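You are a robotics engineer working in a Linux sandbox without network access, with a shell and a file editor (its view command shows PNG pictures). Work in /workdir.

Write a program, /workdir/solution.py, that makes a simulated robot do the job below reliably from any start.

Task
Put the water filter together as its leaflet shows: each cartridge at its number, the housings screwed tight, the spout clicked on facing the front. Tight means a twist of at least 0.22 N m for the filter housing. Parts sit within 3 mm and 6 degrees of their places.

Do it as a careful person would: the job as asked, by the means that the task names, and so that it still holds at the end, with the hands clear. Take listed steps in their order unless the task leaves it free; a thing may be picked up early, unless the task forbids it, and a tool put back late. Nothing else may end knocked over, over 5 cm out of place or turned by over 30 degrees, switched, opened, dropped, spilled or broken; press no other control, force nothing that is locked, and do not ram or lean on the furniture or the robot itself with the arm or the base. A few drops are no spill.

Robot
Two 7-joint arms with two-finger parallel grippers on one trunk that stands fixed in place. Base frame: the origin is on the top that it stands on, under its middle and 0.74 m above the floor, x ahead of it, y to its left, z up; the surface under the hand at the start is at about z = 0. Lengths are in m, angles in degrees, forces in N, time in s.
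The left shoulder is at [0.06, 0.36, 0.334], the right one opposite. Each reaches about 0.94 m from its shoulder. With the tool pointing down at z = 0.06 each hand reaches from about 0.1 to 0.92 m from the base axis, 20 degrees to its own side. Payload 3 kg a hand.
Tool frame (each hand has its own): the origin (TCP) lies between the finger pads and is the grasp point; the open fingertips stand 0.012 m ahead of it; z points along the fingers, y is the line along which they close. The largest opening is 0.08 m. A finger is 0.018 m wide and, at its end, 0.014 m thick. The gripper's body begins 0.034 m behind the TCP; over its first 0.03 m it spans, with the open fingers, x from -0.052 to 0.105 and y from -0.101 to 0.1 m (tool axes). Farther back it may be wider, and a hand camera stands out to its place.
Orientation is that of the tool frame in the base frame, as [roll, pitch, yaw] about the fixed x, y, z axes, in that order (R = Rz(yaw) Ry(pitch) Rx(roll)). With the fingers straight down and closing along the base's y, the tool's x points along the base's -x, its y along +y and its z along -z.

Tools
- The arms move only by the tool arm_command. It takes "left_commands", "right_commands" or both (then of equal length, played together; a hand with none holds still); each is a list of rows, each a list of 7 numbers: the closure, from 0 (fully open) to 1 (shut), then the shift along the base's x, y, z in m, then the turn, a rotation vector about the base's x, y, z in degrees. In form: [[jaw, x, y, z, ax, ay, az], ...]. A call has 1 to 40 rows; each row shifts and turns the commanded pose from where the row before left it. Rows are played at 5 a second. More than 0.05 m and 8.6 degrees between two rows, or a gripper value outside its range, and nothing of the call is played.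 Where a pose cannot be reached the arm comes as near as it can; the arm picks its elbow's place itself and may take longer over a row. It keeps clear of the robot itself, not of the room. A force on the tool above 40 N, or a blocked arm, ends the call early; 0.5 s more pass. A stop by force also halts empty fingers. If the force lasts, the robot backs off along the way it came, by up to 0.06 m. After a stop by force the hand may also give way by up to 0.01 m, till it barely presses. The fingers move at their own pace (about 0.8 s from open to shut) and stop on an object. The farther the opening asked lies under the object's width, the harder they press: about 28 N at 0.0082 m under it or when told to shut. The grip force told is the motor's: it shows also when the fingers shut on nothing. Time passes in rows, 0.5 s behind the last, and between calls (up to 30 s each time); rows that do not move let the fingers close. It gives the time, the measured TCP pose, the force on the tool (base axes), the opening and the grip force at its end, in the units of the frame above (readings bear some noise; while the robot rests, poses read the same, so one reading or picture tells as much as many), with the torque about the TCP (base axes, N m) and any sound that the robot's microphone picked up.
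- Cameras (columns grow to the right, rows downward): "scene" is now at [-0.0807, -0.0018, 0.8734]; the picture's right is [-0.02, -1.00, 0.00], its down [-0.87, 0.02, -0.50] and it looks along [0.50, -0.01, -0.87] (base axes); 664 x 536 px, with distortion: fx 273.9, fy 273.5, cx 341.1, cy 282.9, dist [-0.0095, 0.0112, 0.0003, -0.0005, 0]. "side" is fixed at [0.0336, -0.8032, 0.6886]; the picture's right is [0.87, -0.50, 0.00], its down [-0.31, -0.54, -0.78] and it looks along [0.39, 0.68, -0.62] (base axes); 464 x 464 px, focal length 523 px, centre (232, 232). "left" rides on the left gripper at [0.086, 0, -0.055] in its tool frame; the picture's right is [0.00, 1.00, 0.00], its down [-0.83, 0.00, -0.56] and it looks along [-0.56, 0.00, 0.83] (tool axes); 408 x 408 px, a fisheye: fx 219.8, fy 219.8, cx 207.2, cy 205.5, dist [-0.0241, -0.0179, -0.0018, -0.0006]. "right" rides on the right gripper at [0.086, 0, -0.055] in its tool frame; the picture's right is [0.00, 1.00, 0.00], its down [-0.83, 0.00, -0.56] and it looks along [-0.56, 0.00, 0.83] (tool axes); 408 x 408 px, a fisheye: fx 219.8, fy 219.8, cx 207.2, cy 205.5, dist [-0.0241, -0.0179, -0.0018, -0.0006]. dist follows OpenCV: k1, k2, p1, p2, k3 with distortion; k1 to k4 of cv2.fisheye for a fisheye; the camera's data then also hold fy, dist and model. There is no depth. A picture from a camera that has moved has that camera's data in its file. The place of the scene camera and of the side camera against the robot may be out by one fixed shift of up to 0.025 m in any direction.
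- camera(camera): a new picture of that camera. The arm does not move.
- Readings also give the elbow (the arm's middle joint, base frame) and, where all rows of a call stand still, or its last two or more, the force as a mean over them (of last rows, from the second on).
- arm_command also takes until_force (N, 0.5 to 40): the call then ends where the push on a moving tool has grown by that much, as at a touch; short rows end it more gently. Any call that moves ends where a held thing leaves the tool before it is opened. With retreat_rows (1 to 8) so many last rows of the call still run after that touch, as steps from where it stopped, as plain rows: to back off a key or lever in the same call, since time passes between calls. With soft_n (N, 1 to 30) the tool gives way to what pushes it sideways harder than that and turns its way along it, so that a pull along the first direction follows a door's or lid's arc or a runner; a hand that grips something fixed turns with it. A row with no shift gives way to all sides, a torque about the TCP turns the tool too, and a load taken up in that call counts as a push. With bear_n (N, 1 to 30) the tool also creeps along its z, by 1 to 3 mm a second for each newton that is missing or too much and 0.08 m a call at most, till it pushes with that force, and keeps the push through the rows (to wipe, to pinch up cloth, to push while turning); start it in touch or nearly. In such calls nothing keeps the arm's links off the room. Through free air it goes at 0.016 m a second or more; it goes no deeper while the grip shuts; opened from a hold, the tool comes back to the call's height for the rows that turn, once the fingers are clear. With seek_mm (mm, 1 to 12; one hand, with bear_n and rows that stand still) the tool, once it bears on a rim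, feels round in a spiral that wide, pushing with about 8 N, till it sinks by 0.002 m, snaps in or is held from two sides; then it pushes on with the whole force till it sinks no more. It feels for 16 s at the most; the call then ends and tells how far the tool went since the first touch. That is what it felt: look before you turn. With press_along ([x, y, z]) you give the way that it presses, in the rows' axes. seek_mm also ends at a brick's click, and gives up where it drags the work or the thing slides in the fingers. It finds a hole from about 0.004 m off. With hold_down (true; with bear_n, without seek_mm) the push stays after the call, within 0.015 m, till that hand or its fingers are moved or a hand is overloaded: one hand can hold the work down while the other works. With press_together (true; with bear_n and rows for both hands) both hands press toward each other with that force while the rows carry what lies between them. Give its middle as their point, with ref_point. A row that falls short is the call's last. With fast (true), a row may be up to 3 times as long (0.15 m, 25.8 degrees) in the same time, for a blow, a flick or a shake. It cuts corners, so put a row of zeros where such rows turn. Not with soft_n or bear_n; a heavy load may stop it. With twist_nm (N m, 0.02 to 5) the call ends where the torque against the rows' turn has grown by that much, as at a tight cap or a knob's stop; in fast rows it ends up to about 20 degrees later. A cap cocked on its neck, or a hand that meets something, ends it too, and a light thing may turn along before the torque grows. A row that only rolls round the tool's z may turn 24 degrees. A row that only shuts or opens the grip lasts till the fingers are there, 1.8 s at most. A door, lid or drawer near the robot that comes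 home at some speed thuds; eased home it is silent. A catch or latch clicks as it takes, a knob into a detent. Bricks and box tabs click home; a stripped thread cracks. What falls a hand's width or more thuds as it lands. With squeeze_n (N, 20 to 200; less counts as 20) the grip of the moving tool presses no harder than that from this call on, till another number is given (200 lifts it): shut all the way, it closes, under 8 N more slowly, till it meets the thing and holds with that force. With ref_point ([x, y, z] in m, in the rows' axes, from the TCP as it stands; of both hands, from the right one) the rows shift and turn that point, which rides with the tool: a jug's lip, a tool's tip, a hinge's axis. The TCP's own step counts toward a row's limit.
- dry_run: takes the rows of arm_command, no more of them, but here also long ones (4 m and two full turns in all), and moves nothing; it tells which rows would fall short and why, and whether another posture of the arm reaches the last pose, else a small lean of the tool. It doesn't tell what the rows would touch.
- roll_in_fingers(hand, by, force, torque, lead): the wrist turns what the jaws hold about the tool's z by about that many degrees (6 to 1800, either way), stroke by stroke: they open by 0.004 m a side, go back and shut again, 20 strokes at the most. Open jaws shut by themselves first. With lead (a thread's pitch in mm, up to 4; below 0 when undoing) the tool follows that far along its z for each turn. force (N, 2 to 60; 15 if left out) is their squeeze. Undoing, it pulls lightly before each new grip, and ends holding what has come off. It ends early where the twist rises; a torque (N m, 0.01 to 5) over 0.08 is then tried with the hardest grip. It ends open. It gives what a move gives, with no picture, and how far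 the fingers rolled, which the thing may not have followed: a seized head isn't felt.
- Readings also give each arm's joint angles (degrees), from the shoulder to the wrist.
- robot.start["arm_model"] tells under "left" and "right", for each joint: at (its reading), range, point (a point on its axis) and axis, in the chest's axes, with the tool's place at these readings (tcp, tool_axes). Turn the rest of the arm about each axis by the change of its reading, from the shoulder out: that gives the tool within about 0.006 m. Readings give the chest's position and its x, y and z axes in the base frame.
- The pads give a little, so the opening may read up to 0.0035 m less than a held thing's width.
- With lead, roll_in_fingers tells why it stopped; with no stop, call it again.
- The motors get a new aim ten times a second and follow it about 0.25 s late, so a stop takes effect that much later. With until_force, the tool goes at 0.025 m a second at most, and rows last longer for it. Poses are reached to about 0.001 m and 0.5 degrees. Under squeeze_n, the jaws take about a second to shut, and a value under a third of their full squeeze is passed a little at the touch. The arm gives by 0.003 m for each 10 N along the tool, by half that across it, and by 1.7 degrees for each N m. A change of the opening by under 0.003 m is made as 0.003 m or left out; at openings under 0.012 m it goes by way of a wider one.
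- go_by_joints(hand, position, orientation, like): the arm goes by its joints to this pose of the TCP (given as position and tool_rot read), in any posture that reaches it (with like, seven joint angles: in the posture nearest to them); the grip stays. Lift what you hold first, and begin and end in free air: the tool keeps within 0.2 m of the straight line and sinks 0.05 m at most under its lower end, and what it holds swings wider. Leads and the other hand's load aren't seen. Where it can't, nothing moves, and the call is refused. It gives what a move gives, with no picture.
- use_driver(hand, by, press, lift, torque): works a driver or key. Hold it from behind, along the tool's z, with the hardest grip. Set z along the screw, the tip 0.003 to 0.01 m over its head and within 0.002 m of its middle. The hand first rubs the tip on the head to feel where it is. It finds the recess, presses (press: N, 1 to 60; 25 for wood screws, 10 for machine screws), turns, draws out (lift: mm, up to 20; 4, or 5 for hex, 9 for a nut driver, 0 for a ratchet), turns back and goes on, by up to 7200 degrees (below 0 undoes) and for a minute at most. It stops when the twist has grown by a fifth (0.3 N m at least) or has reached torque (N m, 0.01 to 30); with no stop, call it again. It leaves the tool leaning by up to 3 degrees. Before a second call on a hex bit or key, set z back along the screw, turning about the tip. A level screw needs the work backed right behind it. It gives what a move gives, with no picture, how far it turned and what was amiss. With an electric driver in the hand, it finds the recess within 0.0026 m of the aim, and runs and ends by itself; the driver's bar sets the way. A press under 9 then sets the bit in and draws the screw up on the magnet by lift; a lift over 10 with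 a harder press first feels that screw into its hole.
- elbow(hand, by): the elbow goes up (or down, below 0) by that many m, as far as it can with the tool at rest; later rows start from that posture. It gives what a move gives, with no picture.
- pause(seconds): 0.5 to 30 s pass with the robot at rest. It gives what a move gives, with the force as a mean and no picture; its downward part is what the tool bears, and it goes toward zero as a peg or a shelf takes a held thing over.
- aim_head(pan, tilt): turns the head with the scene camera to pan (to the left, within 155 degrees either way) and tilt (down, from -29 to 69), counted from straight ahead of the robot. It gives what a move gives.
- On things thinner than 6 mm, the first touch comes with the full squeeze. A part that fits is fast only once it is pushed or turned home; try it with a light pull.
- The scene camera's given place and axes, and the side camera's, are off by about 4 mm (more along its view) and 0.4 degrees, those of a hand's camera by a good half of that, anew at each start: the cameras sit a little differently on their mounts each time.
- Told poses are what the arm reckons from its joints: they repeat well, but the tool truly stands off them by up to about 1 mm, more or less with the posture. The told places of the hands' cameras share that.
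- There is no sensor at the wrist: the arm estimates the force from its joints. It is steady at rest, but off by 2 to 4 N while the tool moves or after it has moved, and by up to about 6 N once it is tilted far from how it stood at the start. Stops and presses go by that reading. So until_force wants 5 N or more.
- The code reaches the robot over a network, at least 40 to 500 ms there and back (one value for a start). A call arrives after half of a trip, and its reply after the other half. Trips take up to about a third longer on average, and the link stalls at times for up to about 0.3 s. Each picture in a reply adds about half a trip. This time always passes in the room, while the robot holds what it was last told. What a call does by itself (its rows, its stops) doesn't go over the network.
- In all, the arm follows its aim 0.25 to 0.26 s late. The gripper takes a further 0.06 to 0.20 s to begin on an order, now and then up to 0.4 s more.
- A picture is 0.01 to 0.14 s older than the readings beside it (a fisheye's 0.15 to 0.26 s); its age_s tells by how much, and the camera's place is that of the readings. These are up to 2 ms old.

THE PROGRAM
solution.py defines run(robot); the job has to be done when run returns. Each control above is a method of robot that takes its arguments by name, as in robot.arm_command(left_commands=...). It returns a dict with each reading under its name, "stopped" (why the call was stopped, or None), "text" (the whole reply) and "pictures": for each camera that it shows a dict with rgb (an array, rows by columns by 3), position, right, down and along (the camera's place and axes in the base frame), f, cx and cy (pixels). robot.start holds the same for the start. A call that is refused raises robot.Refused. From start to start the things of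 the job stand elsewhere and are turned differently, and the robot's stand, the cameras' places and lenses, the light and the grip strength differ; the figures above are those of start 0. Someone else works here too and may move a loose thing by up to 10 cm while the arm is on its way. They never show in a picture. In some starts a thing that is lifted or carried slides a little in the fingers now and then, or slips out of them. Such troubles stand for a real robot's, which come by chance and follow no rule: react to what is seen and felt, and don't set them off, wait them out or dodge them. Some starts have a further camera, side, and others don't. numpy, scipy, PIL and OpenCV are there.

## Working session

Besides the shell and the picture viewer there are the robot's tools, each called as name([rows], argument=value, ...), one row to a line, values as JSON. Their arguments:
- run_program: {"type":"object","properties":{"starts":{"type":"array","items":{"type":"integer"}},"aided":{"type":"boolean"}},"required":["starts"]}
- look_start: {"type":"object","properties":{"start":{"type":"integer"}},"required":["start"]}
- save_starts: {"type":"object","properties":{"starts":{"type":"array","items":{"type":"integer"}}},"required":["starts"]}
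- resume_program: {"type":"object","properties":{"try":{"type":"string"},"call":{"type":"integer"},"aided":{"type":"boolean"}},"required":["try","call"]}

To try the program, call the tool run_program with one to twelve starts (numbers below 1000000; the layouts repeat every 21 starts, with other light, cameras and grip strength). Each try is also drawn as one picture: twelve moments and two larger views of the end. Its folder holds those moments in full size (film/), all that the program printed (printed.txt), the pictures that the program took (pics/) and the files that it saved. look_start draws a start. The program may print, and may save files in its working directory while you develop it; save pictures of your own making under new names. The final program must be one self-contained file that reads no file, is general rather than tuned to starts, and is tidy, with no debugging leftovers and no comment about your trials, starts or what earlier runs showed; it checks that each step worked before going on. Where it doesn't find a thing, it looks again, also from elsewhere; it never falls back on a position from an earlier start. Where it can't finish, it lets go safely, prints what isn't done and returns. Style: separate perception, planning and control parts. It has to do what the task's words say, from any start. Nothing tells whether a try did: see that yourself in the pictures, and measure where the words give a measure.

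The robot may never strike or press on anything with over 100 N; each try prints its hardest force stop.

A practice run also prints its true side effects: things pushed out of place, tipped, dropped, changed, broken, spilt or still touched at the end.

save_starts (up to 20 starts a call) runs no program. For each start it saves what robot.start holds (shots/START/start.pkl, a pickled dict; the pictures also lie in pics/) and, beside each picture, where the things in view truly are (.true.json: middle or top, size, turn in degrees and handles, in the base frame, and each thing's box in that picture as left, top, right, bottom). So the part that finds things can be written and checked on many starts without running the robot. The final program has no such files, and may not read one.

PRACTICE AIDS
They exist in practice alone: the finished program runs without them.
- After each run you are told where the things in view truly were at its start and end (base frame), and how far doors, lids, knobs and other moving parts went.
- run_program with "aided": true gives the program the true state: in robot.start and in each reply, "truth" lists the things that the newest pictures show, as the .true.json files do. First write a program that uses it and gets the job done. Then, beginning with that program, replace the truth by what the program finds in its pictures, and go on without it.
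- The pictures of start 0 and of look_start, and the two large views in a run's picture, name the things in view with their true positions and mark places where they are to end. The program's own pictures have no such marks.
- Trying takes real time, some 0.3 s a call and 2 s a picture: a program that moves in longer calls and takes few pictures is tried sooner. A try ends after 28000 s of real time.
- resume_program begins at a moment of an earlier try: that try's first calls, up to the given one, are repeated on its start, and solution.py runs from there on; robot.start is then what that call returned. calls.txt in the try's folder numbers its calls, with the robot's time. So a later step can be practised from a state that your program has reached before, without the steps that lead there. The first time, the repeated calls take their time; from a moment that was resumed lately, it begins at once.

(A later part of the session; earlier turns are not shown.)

```bash
cd /workdir && cat src/c_robot.py src/d_perception.py
```

```text
# ======================================================================================
# Model of the robot
# ======================================================================================

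def row_of_balls(start, end, radius, count):
    return np.c_[np.linspace(start, end, count), np.full(count, radius)]


HAND_BALLS = np.vstack(
    [row_of_balls((x, -0.09, -0.045), (x, 0.09, -0.045), 0.012, 11) for x in (-0.011, 0.011)]
    + [row_of_balls((0, -0.076, -0.075), (0, 0.076, -0.075), 0.029, 7),
       row_of_balls((0, -0.06, -0.125), (0, 0.06, -0.125), 0.028, 2),
       row_of_balls((0.04, 0, -0.088), (0.075, 0, -0.075), 0.014, 3),
       row_of_balls((0.095, 0, -0.061), (0.095, 0, -0.061), 0.02, 1)]
    + [row_of_balls((-0.041, y, -0.054), (-0.041, y, -0.074), 0.013, 2) for y in (-0.008, 0.008)])
COARSE_HAND = np.vstack([row_of_balls((0, -0.076, -0.06), (0, 0.076, -0.06), 0.028, 5),
                         row_of_balls((0, -0.07, -0.105), (0, 0.07, -0.105), 0.03, 2),
                         [(-0.036, 0, -0.062, 0.022), (0.055, 0, -0.083, 0.018), (0.095, 0, -0.061, 0.02)]])
FINGER_BALLS = np.array([(x, y, z, 0.005) for x in (-0.0045, 0.0045)
                         for y, z in ((0.005, 0.007), (0.0115, 0.007), (0.005, -0.002), (0.014, -0.003),
                                      (0.007, -0.011), (0.019, -0.012), (0.025, -0.021), (0.014, -0.022))])
PEDESTAL = np.vstack([ring_of(12) * 0.073, ring_of(12) * 0.06 + 0.14 * Z, grid((-0.15,), (-0.05, 0.05), 0.09)]
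                     + [grid((x,), (-y, y), z) for x, y in ((0.008, 0.094), (-0.008, 0.095), (-0.15, 0.07))
                        for z in (0, 0.014)])
POST = [Drum(0.05, 0, 0.06), Block((-0.11, -0.028, 0.06), (0.075, 0.028, 0.115)),
        Rod((0, 0, 0.1), (-0.1, 0, 0.85), 0.018), Rod((-0.1, 0, 0.8), (-0.1, 0, 0.9), 0.09)]

STAND_BALLS = np.vstack([row_of_balls((0, 0, 0.02), (0, 0, 0.14), 0.075, 3), row_of_balls((-0.08, 0, 0.04), (-0.08, 0, 0.04), 0.09, 1)]
                        + [row_of_balls((0, y, 0.005), (-0.06, y, 0.005), 0.028, 3) for y in (-0.075, 0.075)])
POST_BALLS = np.vstack([row_of_balls((0, 0, 0.01), (0, 0, 0.05), 0.058, 2), row_of_balls((-0.1, 0, 0.1), (0.06, 0, 0.1), 0.035, 6),
                        row_of_balls((0, 0, 0.1), (-0.06, 0, 0.55), 0.025, 15)])


def finger_balls(gap):
    one = FINGER_BALLS + (0, gap / 2, 0, 0)
    return np.vstack([one, one * (1, -1, 1, 1)])


class Arm:
    """Kinematics of one arm, and its body as a set of balls."""

    def __init__(self, hand, start):
        model = start["arm_model"][hand]
        chest = frame(start["chest position"], np.transpose(start["chest axes"]))
        self.axis = unit(np.array(model["axis"]) @ chest[:3, :3].T)
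        self.point = carry(chest, np.array(model["point"]))
        self.at = np.array(model["at"])
        self.low, self.high = np.transpose(model["range"])
        self.tool = chest @ frame(model["tcp"], Rotation.from_matrix(np.transpose(model["tool_axes"])).as_matrix())
        self.skew = np.cross(np.eye(3), self.axis[:, None])
        self.shoulder = self.point[1]
        self.pedestal = Hull(PEDESTAL + self.shoulder * (1, 1, 0))
        self.link_of_ball, self.balls = self._body()

    def _body(self):
        shoulder, elbow, wrist, side = self.point[1], self.point[3], self.point[4], self.axis
        upper = unit(self.point[2] - shoulder)
        fore = side[4] * np.sign(side[4] @ (wrist - elbow))
        tcp, along = self.tool[:3, 3], self.tool[:3, 2]
        body = [(0, shoulder - 0.075 * side[1], 0.056), (0, shoulder - 0.03 * side[1], 0.06),
                (0, shoulder - 0.06 * Z - 0.04 * side[1], 0.058), (0, shoulder - 0.12 * Z, 0.06),
                (0, shoulder - 0.17 * Z, 0.06),
                (1, shoulder + 0.03 * side[1], 0.058), (1, shoulder + 0.075 * side[1], 0.056),
                (1, shoulder + 0.06 * upper + 0.04 * side[1], 0.058), (1, shoulder + 0.12 * upper, 0.058),
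                (1, shoulder + 0.17 * upper, 0.058),
                (2, shoulder + 0.22 * upper, 0.06), (2, shoulder + 0.26 * upper, 0.055),
                (2, elbow + 0.02 * side[3], 0.055), (2, elbow + 0.06 * side[3], 0.053),
                (3, elbow - 0.02 * side[3], 0.055), (3, elbow - 0.06 * side[3], 0.053),
                (3, wrist - 0.33 * fore, 0.055), (3, wrist - 0.28 * fore, 0.057),
                (4, wrist - 0.22 * fore, 0.056), (4, wrist - 0.18 * fore + 0.04 * side[5], 0.046),
                (4, wrist - 0.125 * fore + 0.068 * side[5], 0.042), (4, wrist - 0.065 * fore + 0.078 * side[5], 0.044),
                (4, wrist + 0.03 * side[5], 0.052), (4, wrist + 0.08 * side[5], 0.05),
                (5, wrist - 0.008 * side[5], 0.052), (5, tcp - 0.245 * along, 0.047), (5, tcp - 0.2 * along, 0.047),
                (6, tcp - 0.165 * along, 0.046), (6, tcp - 0.135 * along, 0.046)]
        return np.array([b[0] for b in body]), np.array([[*b[1], b[2]] for b in body])

    def links(self, joints):
        angle = np.radians(np.atleast_2d(joints) - self.at)[..., None, None]
        rotation = np.eye(3) + np.sin(angle) * self.skew + (1 - np.cos(angle)) * (self.skew @ self.skew)
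        links = np.zeros(rotation.shape[:2] + (4, 4))
        links[..., :3, :3], links[..., 3, 3] = rotation, 1
        links[..., :3, 3] = self.point - (rotation @ self.point[..., None])[..., 0]
        for joint in range(1, 7):
            links[:, joint] = links[:, joint - 1] @ links[:, joint]
        return links

    def tool_poses(self, joints):
        return self.links(joints)[:, 6] @ self.tool

    def placed_balls(self, joints, tool_balls):
        """Middles (postures x balls x 3) and radii of the arm's balls, followed by those that ride on the tool."""
        links = self.links(joints)
        placed = [carry(links[:, link], self.balls[self.link_of_ball == link, :3]) for link in range(7)]
        placed.append(carry(links[:, 6] @ self.tool, tool_balls[:, :3]))
        return np.concatenate(placed, axis=1), np.r_[self.balls[:, 3], tool_balls[:, 3]]

    def solve(self, goals, joints, rounds=30, margin=5.0):
        """Postures that reach the goals by the least joint motion from the given ones, and which of them do."""
        solutions = np.array(np.atleast_2d(joints), float)
        goals = np.broadcast_to(goals, (len(solutions), 4, 4))
        low, high = self.low + margin, self.high - margin
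        open_cases, misses = np.arange(len(solutions)), np.zeros(len(solutions))
        for _ in range(rounds):
            joints = solutions[open_cases]
            links = self.links(joints)
            tool = links[:, 6] @ self.tool
            twist = rotation_vectors(goals[open_cases, :3, :3] @ tool[:, :3, :3].transpose(0, 2, 1))
            error = np.c_[goals[open_cases, :3, 3] - tool[:, :3, 3], 0.3 * twist]
            misses[open_cases] = size = np.linalg.norm(error, axis=1)
            axes = (links[..., :3, :3] @ self.axis[..., None])[..., 0]
            points = (links[..., :3, :3] @ self.point[..., None])[..., 0] + links[..., :3, 3]
            jacobian = np.concatenate([np.cross(axes, tool[:, None, :3, 3] - points), 0.3 * axes], -1)
            pull = (jacobian @ error[..., None])[..., 0]
            jacobian *= ~((joints <= low) & (pull < 0) | (joints >= high) & (pull > 0))[..., None]
            normal = jacobian.transpose(0, 2, 1) @ jacobian + (1e-5 + 0.05 * size ** 2)[:, None, None] * np.eye(6)
            change = np.degrees(jacobian @ np.linalg.solve(normal, error[..., None]))[..., 0]
            change *= np.minimum(1, 25 / (np.abs(change).max(1, keepdims=True) + 1e-9))
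            solutions[open_cases] = np.clip(joints + change, low, high)
            open_cases = open_cases[size > 3e-4]
            if not len(open_cases):
                break
        return solutions, misses < 1e-3


# ======================================================================================
# Perception
# ======================================================================================

LENS_LIMIT = 1.02
TABLE = Block((-0.05, -0.68, -0.01), (0.74, 0.68, 0.01))
# Hue and saturation of each colour in the plane of (red - green, green - blue), and the width in hue.
HUES = {"red": (10, 0.15, 0.33, 22), "orange": (55, 0.36, 0.48, 22), "wood": (42, 0.08, 0.2, 20),
        "green": (140, 0.15, 0.35, 30), "blue": (-130, 0.2, 0.4, 30), "glass": (-130, 0.05, 0.15, 35)}
GREYS = ("white", "black", "steel")
CELL = 0.004
LEAST_MERIT = 0.15
CAMERA_SPREAD = (0.003, 0.003, 0.004, 0.4, 0.4, 0.4)
ON_TABLE = (0.03, 0.03, 0.0003, 0.05, 0.05, 30.0)


class Camera:
    """A fisheye on a hand. Its error against the told place is a shift and a rotation vector."""

    def __init__(self, picture):
        self.focal, self.centre = np.array([picture["f"], picture["fy"]]), np.array([picture["cx"], picture["cy"]])
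        self.bend = np.poly1d([value for k in picture["dist"][3::-1] for value in (k, 0)] + [1, 0])
        self.error = np.zeros(6)
        rows, columns = picture["rgb"].shape[:2]
        offsets = (np.dstack(np.meshgrid(np.arange(columns), np.arange(rows))) - self.centre) / self.focal
        angles = np.linspace(0, 1.35, 100)
        angle = np.interp(length(offsets), self.bend(angles), angles)[..., None]
        self.rays = np.dstack([unit(offsets) * np.sin(angle), np.cos(angle)]).astype(np.float32)
        self.lit = length(offsets) < LENS_LIMIT

    def project(self, points):
        aside = np.hypot(points[..., 0], points[..., 1]) + 1e-9
        radius = self.bend(np.minimum(np.arctan2(aside, points[..., 2]), 1.35))
        return self.centre + self.focal * points[..., :2] * (radius / aside)[..., None]


class View:
    """A picture, scaled so that the bare table is of value 1, and which of its pixels the robot hides."""

    def __init__(self, picture, camera, robot_balls, things):
        self.camera = camera
        self.told = frame(picture["position"], Rotation.from_matrix(
            np.transpose([picture["right"], picture["down"], picture["along"]])).as_matrix())
        self.open = camera.lit & ~self.behind(robot_balls)
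        self.rgb = self.balanced(picture["rgb"].astype(np.float32) + 2, things)
        self.shares = {}

    @property
    def pose(self):
        return self.told @ shift(self.camera.error[:3]) @ turn(self.camera.error[3:])

    def project(self, points):
        return self.camera.project(carry(inverse(self.pose), points))

    @staticmethod
    def sample(image, pixels):
        flat = pixels.reshape(-1, pixels.shape[-2], 2).astype(np.float32)
        values = cv2.remap(image.astype(np.float32, copy=False), flat, None, cv2.INTER_LINEAR)
        return values.reshape(pixels.shape[:-1] + image.shape[2:])

    def behind(self, balls):
        middles = carry(inverse(self.pose), balls[:, :3])
        ahead = (middles[:, 2] > -balls[:, 3]) & (length(middles) > balls[:, 3] + 0.02)
        middles, radii = middles[ahead], balls[ahead, 3]
        cosines = np.cos(np.arcsin(radii / length(middles)) + 0.02).astype(np.float32)
        coarse = (self.camera.rays[::2, ::2] @ unit(middles).T.astype(np.float32) > cosines).any(-1)
        return cv2.resize(coarse.astype(np.uint8), self.camera.lit.shape[::-1]) > 0

    def covered(self, things, margin=3):
        mask = np.zeros(self.open.shape, np.uint8)
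        for thing in things:
            corners = cv2.convexHull(self.project(carry(thing.pose, thing.kind.skin)).round().astype(np.int32))
            cv2.fillConvexPoly(mask, corners, 1)
            cv2.polylines(mask, [corners], True, 1, 2 * margin)
        return mask > 0

    def balanced(self, rgb, things):
        pose, small = self.pose, np.s_[1::4, 1::4]
        rays = self.camera.rays[small] @ pose[:3, :3].T
        spots = pose[:3, 3] + rays * pose[2, 3] / np.maximum(-rays[..., 2:], 1e-3)
        bare = (TABLE.distance(spots) < 0) & (self.open & ~self.covered(things))[small]
        colours = cv2.blur(rgb, (4, 4))[small]
        table = typical = np.median(colours[bare if bare.sum() > 100 else self.open[small]], axis=0)
        for tolerance in (0.35, 0.25, 0.2):
            ratio = np.log(colours / table)
            plain = (bare & (np.abs(ratio.mean(-1)) < tolerance) & (np.ptp(ratio, axis=-1) < 0.15))[..., None]
            sums = cv2.GaussianBlur(np.dstack([colours * plain, plain]).astype(np.float32), (0, 0), 7)
            table = (sums[..., :3] + 0.02 * typical) / (sums[..., 3:] + 0.02)
        return rgb / cv2.resize(table.astype(np.float32), rgb.shape[1::-1])

    def share(self, colour):
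        """For each pixel, from 0 to 1, how much it looks like that colour."""
        if colour not in self.shares:
            rgb = cv2.GaussianBlur(self.rgb, (0, 0), 0.7)
            red, green, blue = np.moveaxis(rgb / np.maximum(rgb.max(-1, keepdims=True), 0.5), -1, 0)
            saturation, brightness = np.hypot(red - green, green - blue), rgb.mean(-1)
            if colour in HUES:
                hue, faint, full, width = HUES[colour]
                off = (np.degrees(np.arctan2(green - blue, red - green)) - hue + 180) % 360 - 180
                share = ramp(saturation, faint, full) * np.exp(-(off / width) ** 4)
            elif colour == "steel":
                disc = cv2.getStructuringElement(cv2.MORPH_ELLIPSE, (5, 5))
                share = ramp(cv2.morphologyEx(np.log(brightness), cv2.MORPH_GRADIENT, disc), 0.12, 0.4)
            else:
                share = ramp(brightness, *((1.05, 1.5) if colour == "white" else (0.75, 0.5)))
            self.shares[colour] = share * ramp(saturation, 0.25, 0.15) if colour in GREYS else share
        return self.shares[colour]

    def evidence(self, colour, known):
        """The share of a colour and a mask of the pixels that known things cannot account for, as two channels."""
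        alike = [thing for thing in known if colour in GREYS or thing.kind is LEAFLET
                 or any(colour == shown for shown, _, _ in thing.kind.colours)]
        usable = self.open & ~self.covered(alike)
        return np.dstack([self.share(colour) * usable, usable]).astype(np.float32)


def colour_score(thing, views, known):
    """How well the colours at a thing's place bear it out, and how much of it is in sight of the best view."""
    score, weights, sight = 0.0, 1e-6, np.zeros(len(views))
    for colour, points, weight in thing.kind.colours:
        placed = carry(thing.pose, points)
        found = np.array([view.sample(view.evidence(colour, known), view.project(placed)).mean(0) for view in views])
        score += weight * found[:, 0].sum()
        weights += max(weight, 0) * found[:, 1].sum()
        sight += max(weight, 0) * found[:, 1]
    return score / weights, sight.max() / thing.kind.weight


def visible_edges(thing, view, others):
    """Points on the edges that a thing shows in a view, with their tangents, outward directions and tones."""
    edges, eye = thing.kind.edges, carry(inverse(thing.pose), view.pose[:3, 3])
    sight, tangents, radii = edges["point"] - eye, edges["tangent"], edges["radius"][:, None]
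    square = sight - tangents * np.sum(sight * tangents, axis=1, keepdims=True)
    sine = np.minimum(radii / (length(square)[:, None] + 1e-9), 1)
    outward = unit(np.cross(sight, tangents)) * edges["side"][:, None]
    points = edges["point"] + radii * (outward * np.sqrt(1 - sine ** 2) - unit(square) * sine)
    sight, depths = unit(points - eye), np.geomspace(0.002, 0.11, 12)[:, None, None]
    beside = points + 0.0008 * outward
    free = nearest_surface(thing.kind.solids, beside - sight * depths[3:]).min(0) > -0.0003
    alone = nearest_surface(thing.kind.solids, beside + sight * np.vstack([depths, 0 * depths[:1]])).min(0) > 0
    shown = free & (alone | ~edges["silhouette"]) & (sine[:, 0] < 0.9)
    points = carry(thing.pose, points)
    shown &= view.sample(view.open, view.project(points)) > 0.99
    rays = points + unit(view.pose[:3, 3] - points) * np.linspace(0.005, 0.16, 24)[:, None, None]
    for other in others:
        if shown.any() and length(other.middle - thing.middle) < 0.2 + other.kind.radius + thing.kind.radius:
            shown[shown] = other.distance(rays[:, shown]).min(0) > 0.0015
    turned = thing.pose[:3, :3].T
    return points[shown], tangents[shown] @ turned, outward[shown] @ turned, edges["tone"][shown]


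def edge_offsets(view, pixels, normals, tones, reach):
    """How far along its normal each edge lies from where it was expected, in pixels, and how clear it is."""
    offsets = np.arange(-round(2 * reach) - 4, round(2 * reach) + 5) / 2
    sideways = normals[:, ::-1] * (1, -1)
    spots = pixels[:, None] + normals[:, None] * offsets[:, None]
    colours = np.mean([view.sample(view.rgb, spots + sideways[:, None] * side) for side in (-1, 0, 1)], axis=0)
    either_way = ~tones.any(1)
    profiles = np.einsum("nkc,nc->nk", colours, np.where(either_way[:, None], 1 / 3, tones))
    falls = (profiles[:, :-2] - profiles[:, 2:]) / (0.4 + 0.6 * colours[:, 1:-1].mean(-1))
    falls = cv2.GaussianBlur(falls, (5, 1), 1.0)
    falls[either_way] = np.abs(falls[either_way])
    before, here, after, offsets = falls[:, :-2], falls[:, 1:-1], falls[:, 2:], offsets[2:-2]
    peaks = np.where((here >= before) & (here > after), np.sqrt(ramp(here, 0.015, 0.3)), 0)
    best = np.arange(len(pixels)), np.argmax(peaks * np.exp(-0.7 * (offsets / reach) ** 2), axis=1)
    between = 0.5 * (before - after)[best] / np.minimum((before - 2 * here + after)[best], -1e-9)
    return offsets[best[1]] + 0.5 * np.clip(between, -1, 1), ramp(peaks[best], 0.1, 0.55)


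def fit(thing, views, others, spread, doubt=0.005, axes=np.eye(3), camera=None):
    """Moves a thing until its edges match the pictures, and tells the share of them that do.

    `spread` is how freely it may shift along and turn about the axes, `doubt` how far off its edges may be at first.
    With `camera`, that camera's error is adjusted as well.
    """
    thing, start, moved, support = Thing(thing.kind, thing.pose), thing.pose, np.zeros(6), 0.0
    pivot = frame(thing.middle, axes)
    stiffness = 1 / np.r_[spread, CAMERA_SPREAD] ** 2
    for narrowing in (1, 1, 0.7, 0.5, 0.35, 0.25, 0.15, 0.1):
        rows, misses, weights = [], [], []
        for view in views:
            points, tangents, outward, tones = visible_edges(thing, view, others)
            if not len(points):
                continue
            pixels, eye = view.project(points), view.pose
            slopes = np.stack([view.project(points + 1e-5 * axis) - pixels for axis in np.eye(3)], -1) / 1e-5
            normals = unit(np.einsum("npx,nx->np", slopes, tangents))[:, ::-1] * (1, -1)
            pulls = np.einsum("np,npx->nx", normals, slopes)
            signs = np.sign(np.sum(pulls * outward, axis=1, keepdims=True))
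            normals, pulls = normals * signs, pulls * signs
            reach = np.clip(narrowing * doubt * np.median(length(pulls)), 1.8, 16)
            offsets, clarity = edge_offsets(view, pixels, normals, tones, reach)
            of_thing = [pulls @ axes, np.radians(np.cross(points - thing.middle, pulls) @ axes)]
            of_camera = np.c_[-pulls @ eye[:3, :3], -np.radians(np.cross(points - eye[:3, 3], pulls) @ eye[:3, :3])]
            rows.append(np.hstack(of_thing + [of_camera * (view.camera is camera)]))
            misses.append(offsets)
            weights.append(np.c_[clarity, np.full(len(points), reach)])
        if not rows:
            break
        rows, misses, (clarity, reach) = np.vstack(rows), np.concatenate(misses), np.vstack(weights).T
        so_far, change = np.r_[moved, camera.error if camera else np.zeros(6)], np.zeros(12)
        for scale in (0.8, 0.5, 0.35):
            trust = clarity / (1 + ((misses - rows @ change) / (scale * reach)) ** 2) ** 2
            change = np.linalg.solve(rows.T @ (rows * trust[:, None]) + np.diag(stiffness),
                                     rows.T @ (trust * misses) - stiffness * so_far)
        moved += change[:6]
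        thing.pose = pivot @ shift(moved[:3]) @ turn(moved[3:]) @ inverse(pivot) @ start
        if camera:
            camera.error = camera.error + change[6:]
        support = np.sum(clarity * np.exp(-((misses - rows @ change) / 1.2) ** 2)) / max(len(misses), 12)
    return thing, support


class Sweep:
    """Searches a part of the table for things, by the colours that the views show at their would-be places."""

    def __init__(self, views, middle=None, radius=None):
        low, high = TABLE.middle - TABLE.half, TABLE.middle + TABLE.half
        if middle is not None:
            low, high = np.maximum(low, middle - radius - 0.07), np.minimum(high, middle + radius + 0.07)
        self.views, self.pixels = views, {}
        self.spots = np.stack(np.meshgrid(*(np.arange(low[i], high[i], CELL) for i in (0, 1)), [0.0], indexing="ij"), -1)[:, :, 0]
        self.wanted = np.ones(self.spots.shape[:2], bool) if middle is None else length((self.spots - middle)[..., :2]) < radius

    def layer(self, level, evidence):
        """The evidence of all views together on one level plane."""
        if level not in self.pixels:
            self.pixels[level] = [view.project(self.spots + level * CELL * Z).astype(np.float32) for view in self.views]
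        return sum(view.sample(image, pixels) for view, image, pixels in zip(self.views, evidence, self.pixels[level]))

    def scores(self, kind, stances, known):
        """For each stance and spot, how well the colours agree with a thing of that kind there."""
        evidence = {colour: [view.evidence(colour, known) for view in self.views] for colour, _, _ in kind.colours}
        layers, maps, (rows, columns), margin = {}, [], self.wanted.shape, 65
        for stance in stances:
            found, seen = np.zeros((2, rows, columns), np.float32)
            for colour, points, weight in kind.colours:
                for i, j, level in np.round(carry(stance, points) / CELL).astype(int) + (margin, margin, 0):
                    if (colour, level) not in layers:
                        layers[colour, level] = np.pad(np.moveaxis(self.layer(level, evidence[colour]), -1, 0),
                                                       ((0, 0), (margin, margin), (margin, margin)))
                    window = layers[colour, level][:, i:i + rows, j:j + columns] / len(points)
                    found += weight * window[0]
                    seen += max(weight, 0) * window[1]
            maps.append(found / np.maximum(seen, 0.7 * kind.weight))
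        return np.array(maps)

    def guesses(self, kind, stances, known, count):
        """The likeliest poses of a thing of that kind, no two of them alike."""
        scores = self.scores(kind, stances, known) * self.wanted
        for index in np.argsort(-scores.max(0), axis=None)[:400]:
            i, j = np.unravel_index(index, self.wanted.shape)
            best = np.argmax(scores[:, i, j])
            if scores[best, i, j] > 0.15:
                guess = Thing(kind, shift(self.spots[i, j]) @ stances[best])
                scores[:, max(i - 3, 0):i + 4, max(j - 3, 0):j + 4] = 0
                if is_possible(guess, known):
                    yield guess
                    count -= 1
            if not count:
                return

    def find(self, kind, known):
        """The thing of that kind that the views bear out best, or None."""
        found = []
        for stances in stances_of(kind):
            for guess in self.guesses(kind, stances, known, 4 if kind is SPOUT else 2):
                for start in [guess] + reversed_twins(guess):
                    thing, support = fit(start, self.views, known, ON_TABLE, 0.008)
                    found.append((merit(thing, support, self.views, known), thing))
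        best = max(found, key=lambda pair: pair[0], default=(0.0, None))
        return best[1] if best[0] > LEAST_MERIT else None


def stances_of(kind):
    """Groups of poses, with the middle over the origin, in which a thing may rest."""
    def spun(pose, yaws):
        return [turn(Z, yaw) @ pose for yaw in yaws]

    if kind is RING:
        return [[shift(0, 0, floor)] for floor in (REST_TOP, 0, DECK)]
    if kind is CAP:
        return [[np.eye(4)], [shift(0, 0, DECK)]]
    if kind in (BASE, LEAFLET):
        return [spun(np.eye(4), range(-30, 31, 3))]
    if kind is REST:
        return [spun(np.eye(4), range(-90, 90, 4))]
    if kind is SPOUT:
        return [spun(pose, range(0, 360, 12)) for pose in [np.eye(4)] + LYING_SPOUTS]
    return [[np.eye(4)], spun(shift(0, 0, kind.radius) @ turn(Y, 90) @ shift(-kind.middle), range(0, 360, 12))]


def reversed_twins(thing):
    """A lying housing looks much the same from either end."""
    if thing.kind is HOUSING and thing.lean > 45:
        return [Thing(HOUSING, shift(thing.middle) @ turn(Z, 180) @ shift(-thing.middle) @ thing.pose)]
    return []


def is_possible(thing, known):
    """Whether a thing would be clear of the known ones, with something to rest on."""
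    points = carry(thing.pose, thing.kind.colours[0][1])
    if thing.kind is not LEAFLET and any(other.distance(points).min() < -0.003 for other in known):
        return False
    floor = carry(thing.pose, thing.kind.skin)[:, 2].min()
    return floor < 0.01 or any(other.distance(thing.middle[None] * (1, 1, 0) + floor * Z)[0] < 0.008
                               for other in known if other.kind in (BASE, REST))


def merit(thing, support, views, known):
    score, sight = colour_score(thing, views, known)
    return max(score, 0) * support * ramp(sight, 0.15, 0.5)
```

```bash
cd /workdir && cat src/e_planning.py src/f_control.py
```

```text
# ======================================================================================
# Planning
# ======================================================================================

CLUTTER_TOP = 0.115
WALLS = 0.78
LIFT = 0.15
PAD_TIP, PAD_HALF_WIDTH = 0.012, 0.009
SPINS = [turn(Z, yaw) for yaw in range(0, 360, 15)]
JOINT_WEIGHTS = np.array([1.0, 1.0, 1.0, 1.0, 0.8, 0.6, 0.35])
READY = np.array([10.0, -20.0, 0.0, 125.0, 0.0, 75.0, -45.0])


class Grip:
    """A way to hold a part: the tool's pose in the part's frame, the opening beforehand, and a cost."""

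    def __init__(self, tool, opening, width, cost):
        self.tool, self.opening, self.width, self.cost = tool, opening, width, cost


def grip_across(height, yaw, tilt, width, depth=0.003, spare=0.011, cost=0.0):
    """The pads meet the part's axis at that height, `depth` ahead of the TCP."""
    return Grip(shift(0, 0, height) @ pointing_down(yaw, tilt) @ shift(0, 0, -depth), width + 2 * spare, width, cost)


def pad_drop(tilt, depth):
    """How far the lowest corner of a tilted pad lies under the point of contact."""
    return (PAD_TIP - depth) * np.cos(np.radians(tilt)) + PAD_HALF_WIDTH * abs(np.sin(np.radians(tilt)))


def upright_grips(kind):
    """Grips on a standing part; those of a round part may be spun about its axis."""
    tilts = (0, 15, -15, 28, -28, 38, -38, 48, -48)
    if kind is RING:
        depth = PAD_TIP - RING_WALL + 0.0005
        return [Grip(shift(0, side * RING_RADIUS, 0.0005 + pad_drop(tilt, depth))
                     @ pointing_down(0, tilt) @ shift(np.sign(tilt) * 0.005, 0, -depth), 0.014, 2 * RING_WALL, 5 * abs(tilt))
                for tilt in (0, 12, -12, 24, -24, 36, -36) for side in (1, -1)]
    if kind is CAP:
        return [grip_across(0.0025 + pad_drop(tilt, 0.0065), 0, tilt, 2 * kind.radius, 0.0065, 0.009, 3 * abs(tilt))
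                for tilt in tilts]
    if kind is SPOUT:
        return [grip_across(height, yaw, tilt, 0.022, spare=0.008, cost=abs(tilt))
                for height, tilt in ((0.047, 0), (0.033, 30), (0.033, -30), (0.033, 45), (0.033, -45))
                for yaw in range(0, 360, 15)]
    return [grip_across(kind.height - 0.016, 0, tilt, 2 * kind.radius, cost=3 * abs(tilt)) for tilt in tilts]


def lying_grips(part):
    """Grips with a level closing line on a part that lies on its side, which still serve once it is stood up."""
    kind = part.kind
    yaw = heading(part.pose[2, :2])
    height = 0.03 if kind is SPOUT else kind.height - 0.018
    width = 0.022 if kind is SPOUT else 2 * kind.radius
    return [grip_across(height, yaw + 90 + 90 * side, side * tilt, width, spare=0.008, cost=3 * abs(tilt - 45))
            for tilt in (45, 35, 55) for side in (1, -1)]


def load_balls(kind, in_tool):
    """Balls that cover a held part, in the tool's frame."""
    if kind is RING:
        balls = np.c_[ring_of(10) * RING_RADIUS + RING_WALL * Z, np.full(10, 0.005)]
    else:
        radius = 0.45 * kind.radius
        levels = np.linspace(min(radius, kind.height / 2), max(kind.height - radius, kind.height / 2),
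                             int(kind.height / 0.02) + 1)
        balls = np.vstack([np.c_[ring_of(6) * (kind.radius - radius) + z * Z, np.full(6, radius)] for z in levels])
    if kind is SPOUT:
        balls = np.vstack([balls, np.c_[SPOUT_TUBE, np.full(len(SPOUT_TUBE), 0.006)]])
    return np.c_[carry(in_tool, balls[:, :3]), balls[:, 3]]


class Reach:
    """A tool pose at work with the straight ways in and out, and once planned the posture to start from."""

    def __init__(self, grip, tool, way_in, way_out, cost):
        self.grip, self.tool, self.way_in, self.way_out, self.cost = grip, tool, way_in, way_out, cost
        self.hand = self.joints = self.leaving = None

    @property
    def hover(self):
        return shift(self.way_in) @ self.tool


def back_way(tool, rise):
    """The way back along the fingers that rises by so much."""
    return tool[:3, 2] * rise / tool[2, 2]


def pick_reaches(part, grips, rise=LIFT):
    spins = SPINS if part.kind.symmetric and part.lean < 45 else SPINS[:1]
    tools = [(grip, part.pose @ spin @ grip.tool) for grip, spin in itertools.product(grips, spins)]
    return [Reach(grip, tool, back_way(tool, rise), back_way(tool, rise), grip.cost)
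            for grip, tool in tools if tool[2, 2] < -0.5]


def place_reaches(grip, targets, height):
    """Ways to set the held part straight down at one of the target poses, from that height above it."""
    tools = [target @ grip.tool for target in targets]
    return [Reach(grip, tool, height * Z, back_way(tool, max(0.05, LIFT + PAD_TIP - tool[2, 3])), 0.0)
            for tool in tools if tool[2, 2] < -0.5]


class Workspace:
    """What one arm has to keep clear of while the other stands still, and the ways through it."""

    def __init__(self, hand, arms, postures, things, caution=1.0):
        other = HANDS[hand == "left"]
        self.hand, self.arm, self.now, self.things, self.caution = hand, arms[hand], postures[hand], things, caution
        self.pedestals = [self.arm.pedestal, arms[other].pedestal]
        middles, self.other_radii = arms[other].placed_balls(postures[other], COARSE_HAND)
        self.other_middles = middles[0]
        self.random = np.random.default_rng(0)

    def room_gap(self, middles, radii):
        """The least distance from the things for each set of balls."""
        gaps = np.full(middles.shape[:2], 0.06)
        low = middles[..., 2] - radii < 0.33
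        if low.any() and self.things:
            distances = np.min([thing.distance(middles[low]) for thing in self.things], axis=0)
            gaps[low] = distances - np.broadcast_to(radii, low.shape)[low]
        return gaps.min(1)

    def robot_slack(self, middles, radii):
        """By how much each posture keeps the distances that the robot wants from itself."""
        def between(first, second, second_radii):
            squares = length(first)[..., None] ** 2 + length(second)[..., None, :] ** 2 \
                - 2 * first @ np.swapaxes(second, -1, -2)
            return (np.sqrt(np.maximum(squares, 0)) - second_radii).min(-1)

        links = len(self.arm.balls)
        outer, hand = slice(21, None), slice(links, None)
        slack = [nearest_surface(self.pedestals, middles[:, 10:]) - radii[10:] - 0.043 * self.caution,
                 nearest_surface(POST, middles[:, 10:]) - radii[10:] - 0.015,
                 between(middles[:, 10:], self.other_middles, self.other_radii) - radii[10:] - 0.085 * self.caution,
                 between(middles[:, outer], middles[:, :10], radii[:10]) - radii[outer] - 0.005,
                 between(middles[:, hand], middles[:, :21], radii[:21]) - radii[hand] - 0.025 * self.caution,
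                 middles[:, 5:25, 2] - radii[5:25] - 0.06,
                 WALLS - np.abs(middles[:, 10:, :2]).max(-1) - radii[10:]]
        return np.concatenate(slack, axis=1).min(1)

    def travel_slack(self, joints, tool_balls):
        middles, radii = self.arm.placed_balls(joints, np.vstack([COARSE_HAND, tool_balls]))
        height = (middles[:, 5:, 2] - radii[5:]).min(1) - CLUTTER_TOP
        return np.c_[self.robot_slack(middles, radii), self.room_gap(middles, radii) - 0.02, height]

    def straight(self, start, goal, tool_balls, least):
        joints = np.linspace(start, goal, int(np.abs(goal - start).max() / 2) + 2)
        return all((self.travel_slack(part, tool_balls) >= least).all() for part in (joints[::5], joints))

    def route(self, goal, tool_balls):
        """Postures to pass through, by straight moves of the joints, from the present one to the goal."""
        least = np.minimum(0, self.travel_slack([self.now, goal], tool_balls).min(0) - 0.003)

        def leg(start, end):
            if self.straight(start, end, tool_balls, least):
                return [end]
            spread = np.linspace(4, 35, 150)[:, None] / JOINT_WEIGHTS
            vias = start + self.random.uniform(0.15, 0.85, (150, 1)) * (end - start) + spread * self.random.normal(size=(150, 7))
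            vias = np.clip(vias, self.arm.low + 8, self.arm.high - 8)
            vias = vias[self.travel_slack(vias, tool_balls).min(1) > 0.005]
            for via in sorted(vias, key=lambda via: effort(start, via) + effort(via, end))[:25]:
                if self.straight(start, via, tool_balls, least) and self.straight(via, end, tool_balls, least):
                    return [via, end]
            return None

        direct = leg(self.now, goal)
        if direct:
            return direct
        for middle in (READY, (READY + goal) / 2, (READY + self.now) / 2):
            first, second = leg(self.now, middle), leg(middle, goal)
            if first and second:
                return first + second
        return None

    def hand_gaps(self, reaches):
        """The least distance of the open hand from everything, on its way out of each reach."""
        shares = np.array([0, 0.08, 0.16, 0.3, 0.5, 0.75, 1])[:, None, None]
        middles = []
        for reach in reaches:
            balls = np.vstack([HAND_BALLS, finger_balls(reach.grip.opening)])
            middles.append(carry(reach.tool, balls[:, :3]) + shares * reach.way_out)
        middles, radii = np.concatenate(middles), balls[:, 3]
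        table = (middles[..., 2] - radii)[:, :len(HAND_BALLS)].min(1) - 0.004
        return np.minimum(self.room_gap(middles, radii), table).reshape(len(reaches), -1).min(1)

    def follow(self, joints, tools, ways, balls):
        """Postures at the ends of straight ways from the tool poses, and the least slack on each."""
        slack, links = np.full(len(joints), np.inf), len(self.arm.balls)
        for share in (0, 0.2, 0.45, 0.7, 1):
            goals = tools.copy()
            goals[:, :3, 3] += share * ways
            joints, reached = self.arm.solve(goals, joints, rounds=8, margin=-9)
            middles, radii = self.arm.placed_balls(joints, balls)
            limits = np.minimum(joints - self.arm.low, self.arm.high - joints).min(1)
            slack = np.min([slack, self.robot_slack(middles, radii), (limits - 3) * 0.003, np.where(reached, 1, -1),
                            self.room_gap(middles[:, :links], radii[:links]) - 0.015], axis=0)
        return joints, slack

    def workable(self, reaches, guesses=5, least_gap=0.002):
        """The cheapest of the reaches that the arm can make, each with its posture, best first."""
        gaps = self.hand_gaps(reaches) if reaches else np.zeros(0)
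        clear = np.flatnonzero(gaps >= least_gap)
        if not len(clear):
            return []
        index = np.repeat(clear, guesses + 2)
        starts = self.random.uniform(self.arm.low, self.arm.high, (len(clear), guesses + 2, 7))
        starts[:, :, 1:4] = (0, 0, 130) + 0.6 * (starts[:, :, 1:4] - (0, 0, 90))
        starts[:, 0], starts[:, 1, :6] = self.now, READY[:6]
        tools, ways_in, ways_out, costs = (np.array([getattr(reaches[i], name) for i in index])
                                           for name in ("tool", "way_in", "way_out", "cost"))
        halfway = tools.copy()
        halfway[:, :3, 3] += ways_in / 2
        joints, reached = self.arm.solve(halfway, starts.reshape(-1, 7))
        costs = costs + effort(self.now, joints) + 0.5 * effort(READY, joints) + 5000 * np.maximum(0, 0.012 - gaps[index])
        order = [k for k in np.argsort(costs) if reached[k]]
        balls, options = np.vstack([COARSE_HAND, finger_balls(reaches[0].grip.opening)[::2]]), []
        while order and len(options) < 12:
            batch, order = order[:60], order[60:]
            entry, slack_in = self.follow(joints[batch], tools[batch], ways_in[batch], balls)
            leaving, slack_out = self.follow(joints[batch], tools[batch], ways_out[batch], balls)
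            for k, slack, first, last in zip(batch, np.minimum(slack_in, slack_out), entry, leaving):
                if slack > 0:
                    option = copy.copy(reaches[index[k]])
                    option.hand, option.joints, option.leaving = self.hand, first, last
                    option.cost = costs[k] + 2000 * max(0, 0.02 - slack)
                    options.append(option)
        return sorted(options, key=lambda option: option.cost)


def effort(start, end):
    return length((end - start) * JOINT_WEIGHTS)


# ======================================================================================
# Control
# ======================================================================================

FULL_OPENING = 0.08
ROW_SHIFT, ROW_TURN, ROW_ROLL, MOST_ROWS = 0.045, 8.0, 22.0, 40
CREEP = 0.002
LONGEST_HOP = 75.0


class Link:
    """Passes calls on to the robot and keeps its latest readings."""

    def __init__(self, robot):
        self.robot, self.reading = robot, robot.start

    def call(self, control, **arguments):
        try:
            reply = getattr(self.robot, control)(**arguments)
        except self.robot.Refused as refusal:
            raise Setback(f"{control} was refused: {refusal}") from refusal
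        if "left_position" in reply:
            self.reading = reply
        return reply


class Hand:
    """One arm with its gripper: the readings and the elementary moves."""

    def __init__(self, name, link):
        self.name, self.link, self.arm = name, link, Arm(name, link.reading)
        self.closure = float(np.clip(1 - self.gap / FULL_OPENING, 0, 1))
        self.load = None

    def read(self, quantity):
        return np.array(self.link.reading[f"{self.name}_{quantity}"])

    @property
    def pose(self):
        return frame(self.read("position"), Rotation.from_euler("xyz", self.read("tool_rot"), degrees=True).as_matrix())

    @property
    def joints(self):
        return self.read("joint angles")

    @property
    def gap(self):
        return float(self.read("finger_gap"))

    def rows(self, steps):
        return {f"{self.name}_commands": [[self.closure, *map(float, step)] for step in steps]}

    def play(self, steps, **options):
        """Plays the steps and tells why they were stopped, if they were."""
        for first in range(0, len(steps), MOST_ROWS):
            reply = self.link.call("arm_command", **self.rows(steps[first:first + MOST_ROWS]), **options)
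            if reply["stopped"]:
                return reply["stopped"]
        return None

    def steps_to(self, goal, pace):
        step = step_between(self.pose, goal)
        count = int(max(length(step[:3]) / pace, length(step[3:]) / ROW_TURN)) + 1
        return [step / count] * count

    def can_reach(self, *goals):
        """Whether the robot itself finds the straight ways through these poses open."""
        steps = [step_between(start, goal) for start, goal in zip((self.pose,) + goals, goals)]
        return "every row is in reach" in self.link.call("dry_run", **self.rows(steps))["text"]

    def glide(self, goal, pace=ROW_SHIFT / 2, **options):
        """A straight move through free air."""
        stop = self.play(self.steps_to(goal, pace), **options)
        if stop:
            raise Setback(f"the {self.name} hand was stopped: {stop}")
        if length(self.pose[:3, 3] - goal[:3, 3]) > 0.012:
            raise Setback(f"the {self.name} hand fell short")

    def settle(self, goal, point=(0.0, 0.0, 0.0), tolerance=0.0005):
        """Corrects what is left after a move, until a point of the tool's frame is where it should be."""
        for _ in range(4):
            step = step_between(self.pose, goal)
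            miss = carry(goal, np.array(point)) - carry(self.pose, np.array(point))
            if length(miss) < tolerance and length(step[3:]) < 0.6:
                return
            self.play(self.steps_to(stepped(self.pose, 0.8 * step), 2 * CREEP))

    def feel(self, way, force=6.0, pace=CREEP):
        """Creeps along the way and tells whether something was met."""
        return bool(self.play(self.steps_to(shift(way) @ self.pose, pace), until_force=force))

    def wait(self, rows=1, **options):
        return self.play([np.zeros(6)] * rows, **options)

    def open_to(self, opening):
        self.closure = float(np.clip(1 - opening / FULL_OPENING, 0, 1))
        self.wait()

    def clamp(self, squeeze):
        self.closure = 1.0
        self.wait(squeeze_n=squeeze)

    def hop(self, joints, splits=2):
        """A straight move of the joints, in shorter parts where it is long or the robot refuses it."""
        if effort(self.joints, joints) <= LONGEST_HOP:
            goal = self.arm.tool_poses(joints)[0]
            try:
                reply = self.link.call("go_by_joints", hand=self.name, position=goal[:3, 3].tolist(), like=joints.tolist(),
                                       orientation=Rotation.from_matrix(goal[:3, :3]).as_euler("xyz", degrees=True).tolist())
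            except Setback:
                if not splits:
                    raise
                splits -= 1
            else:
                if reply["stopped"]:
                    raise Setback(f"the {self.name} arm was stopped: {reply['stopped']}")
                return
        self.hop((self.joints + joints) / 2, splits)
        self.hop(joints, splits)
```

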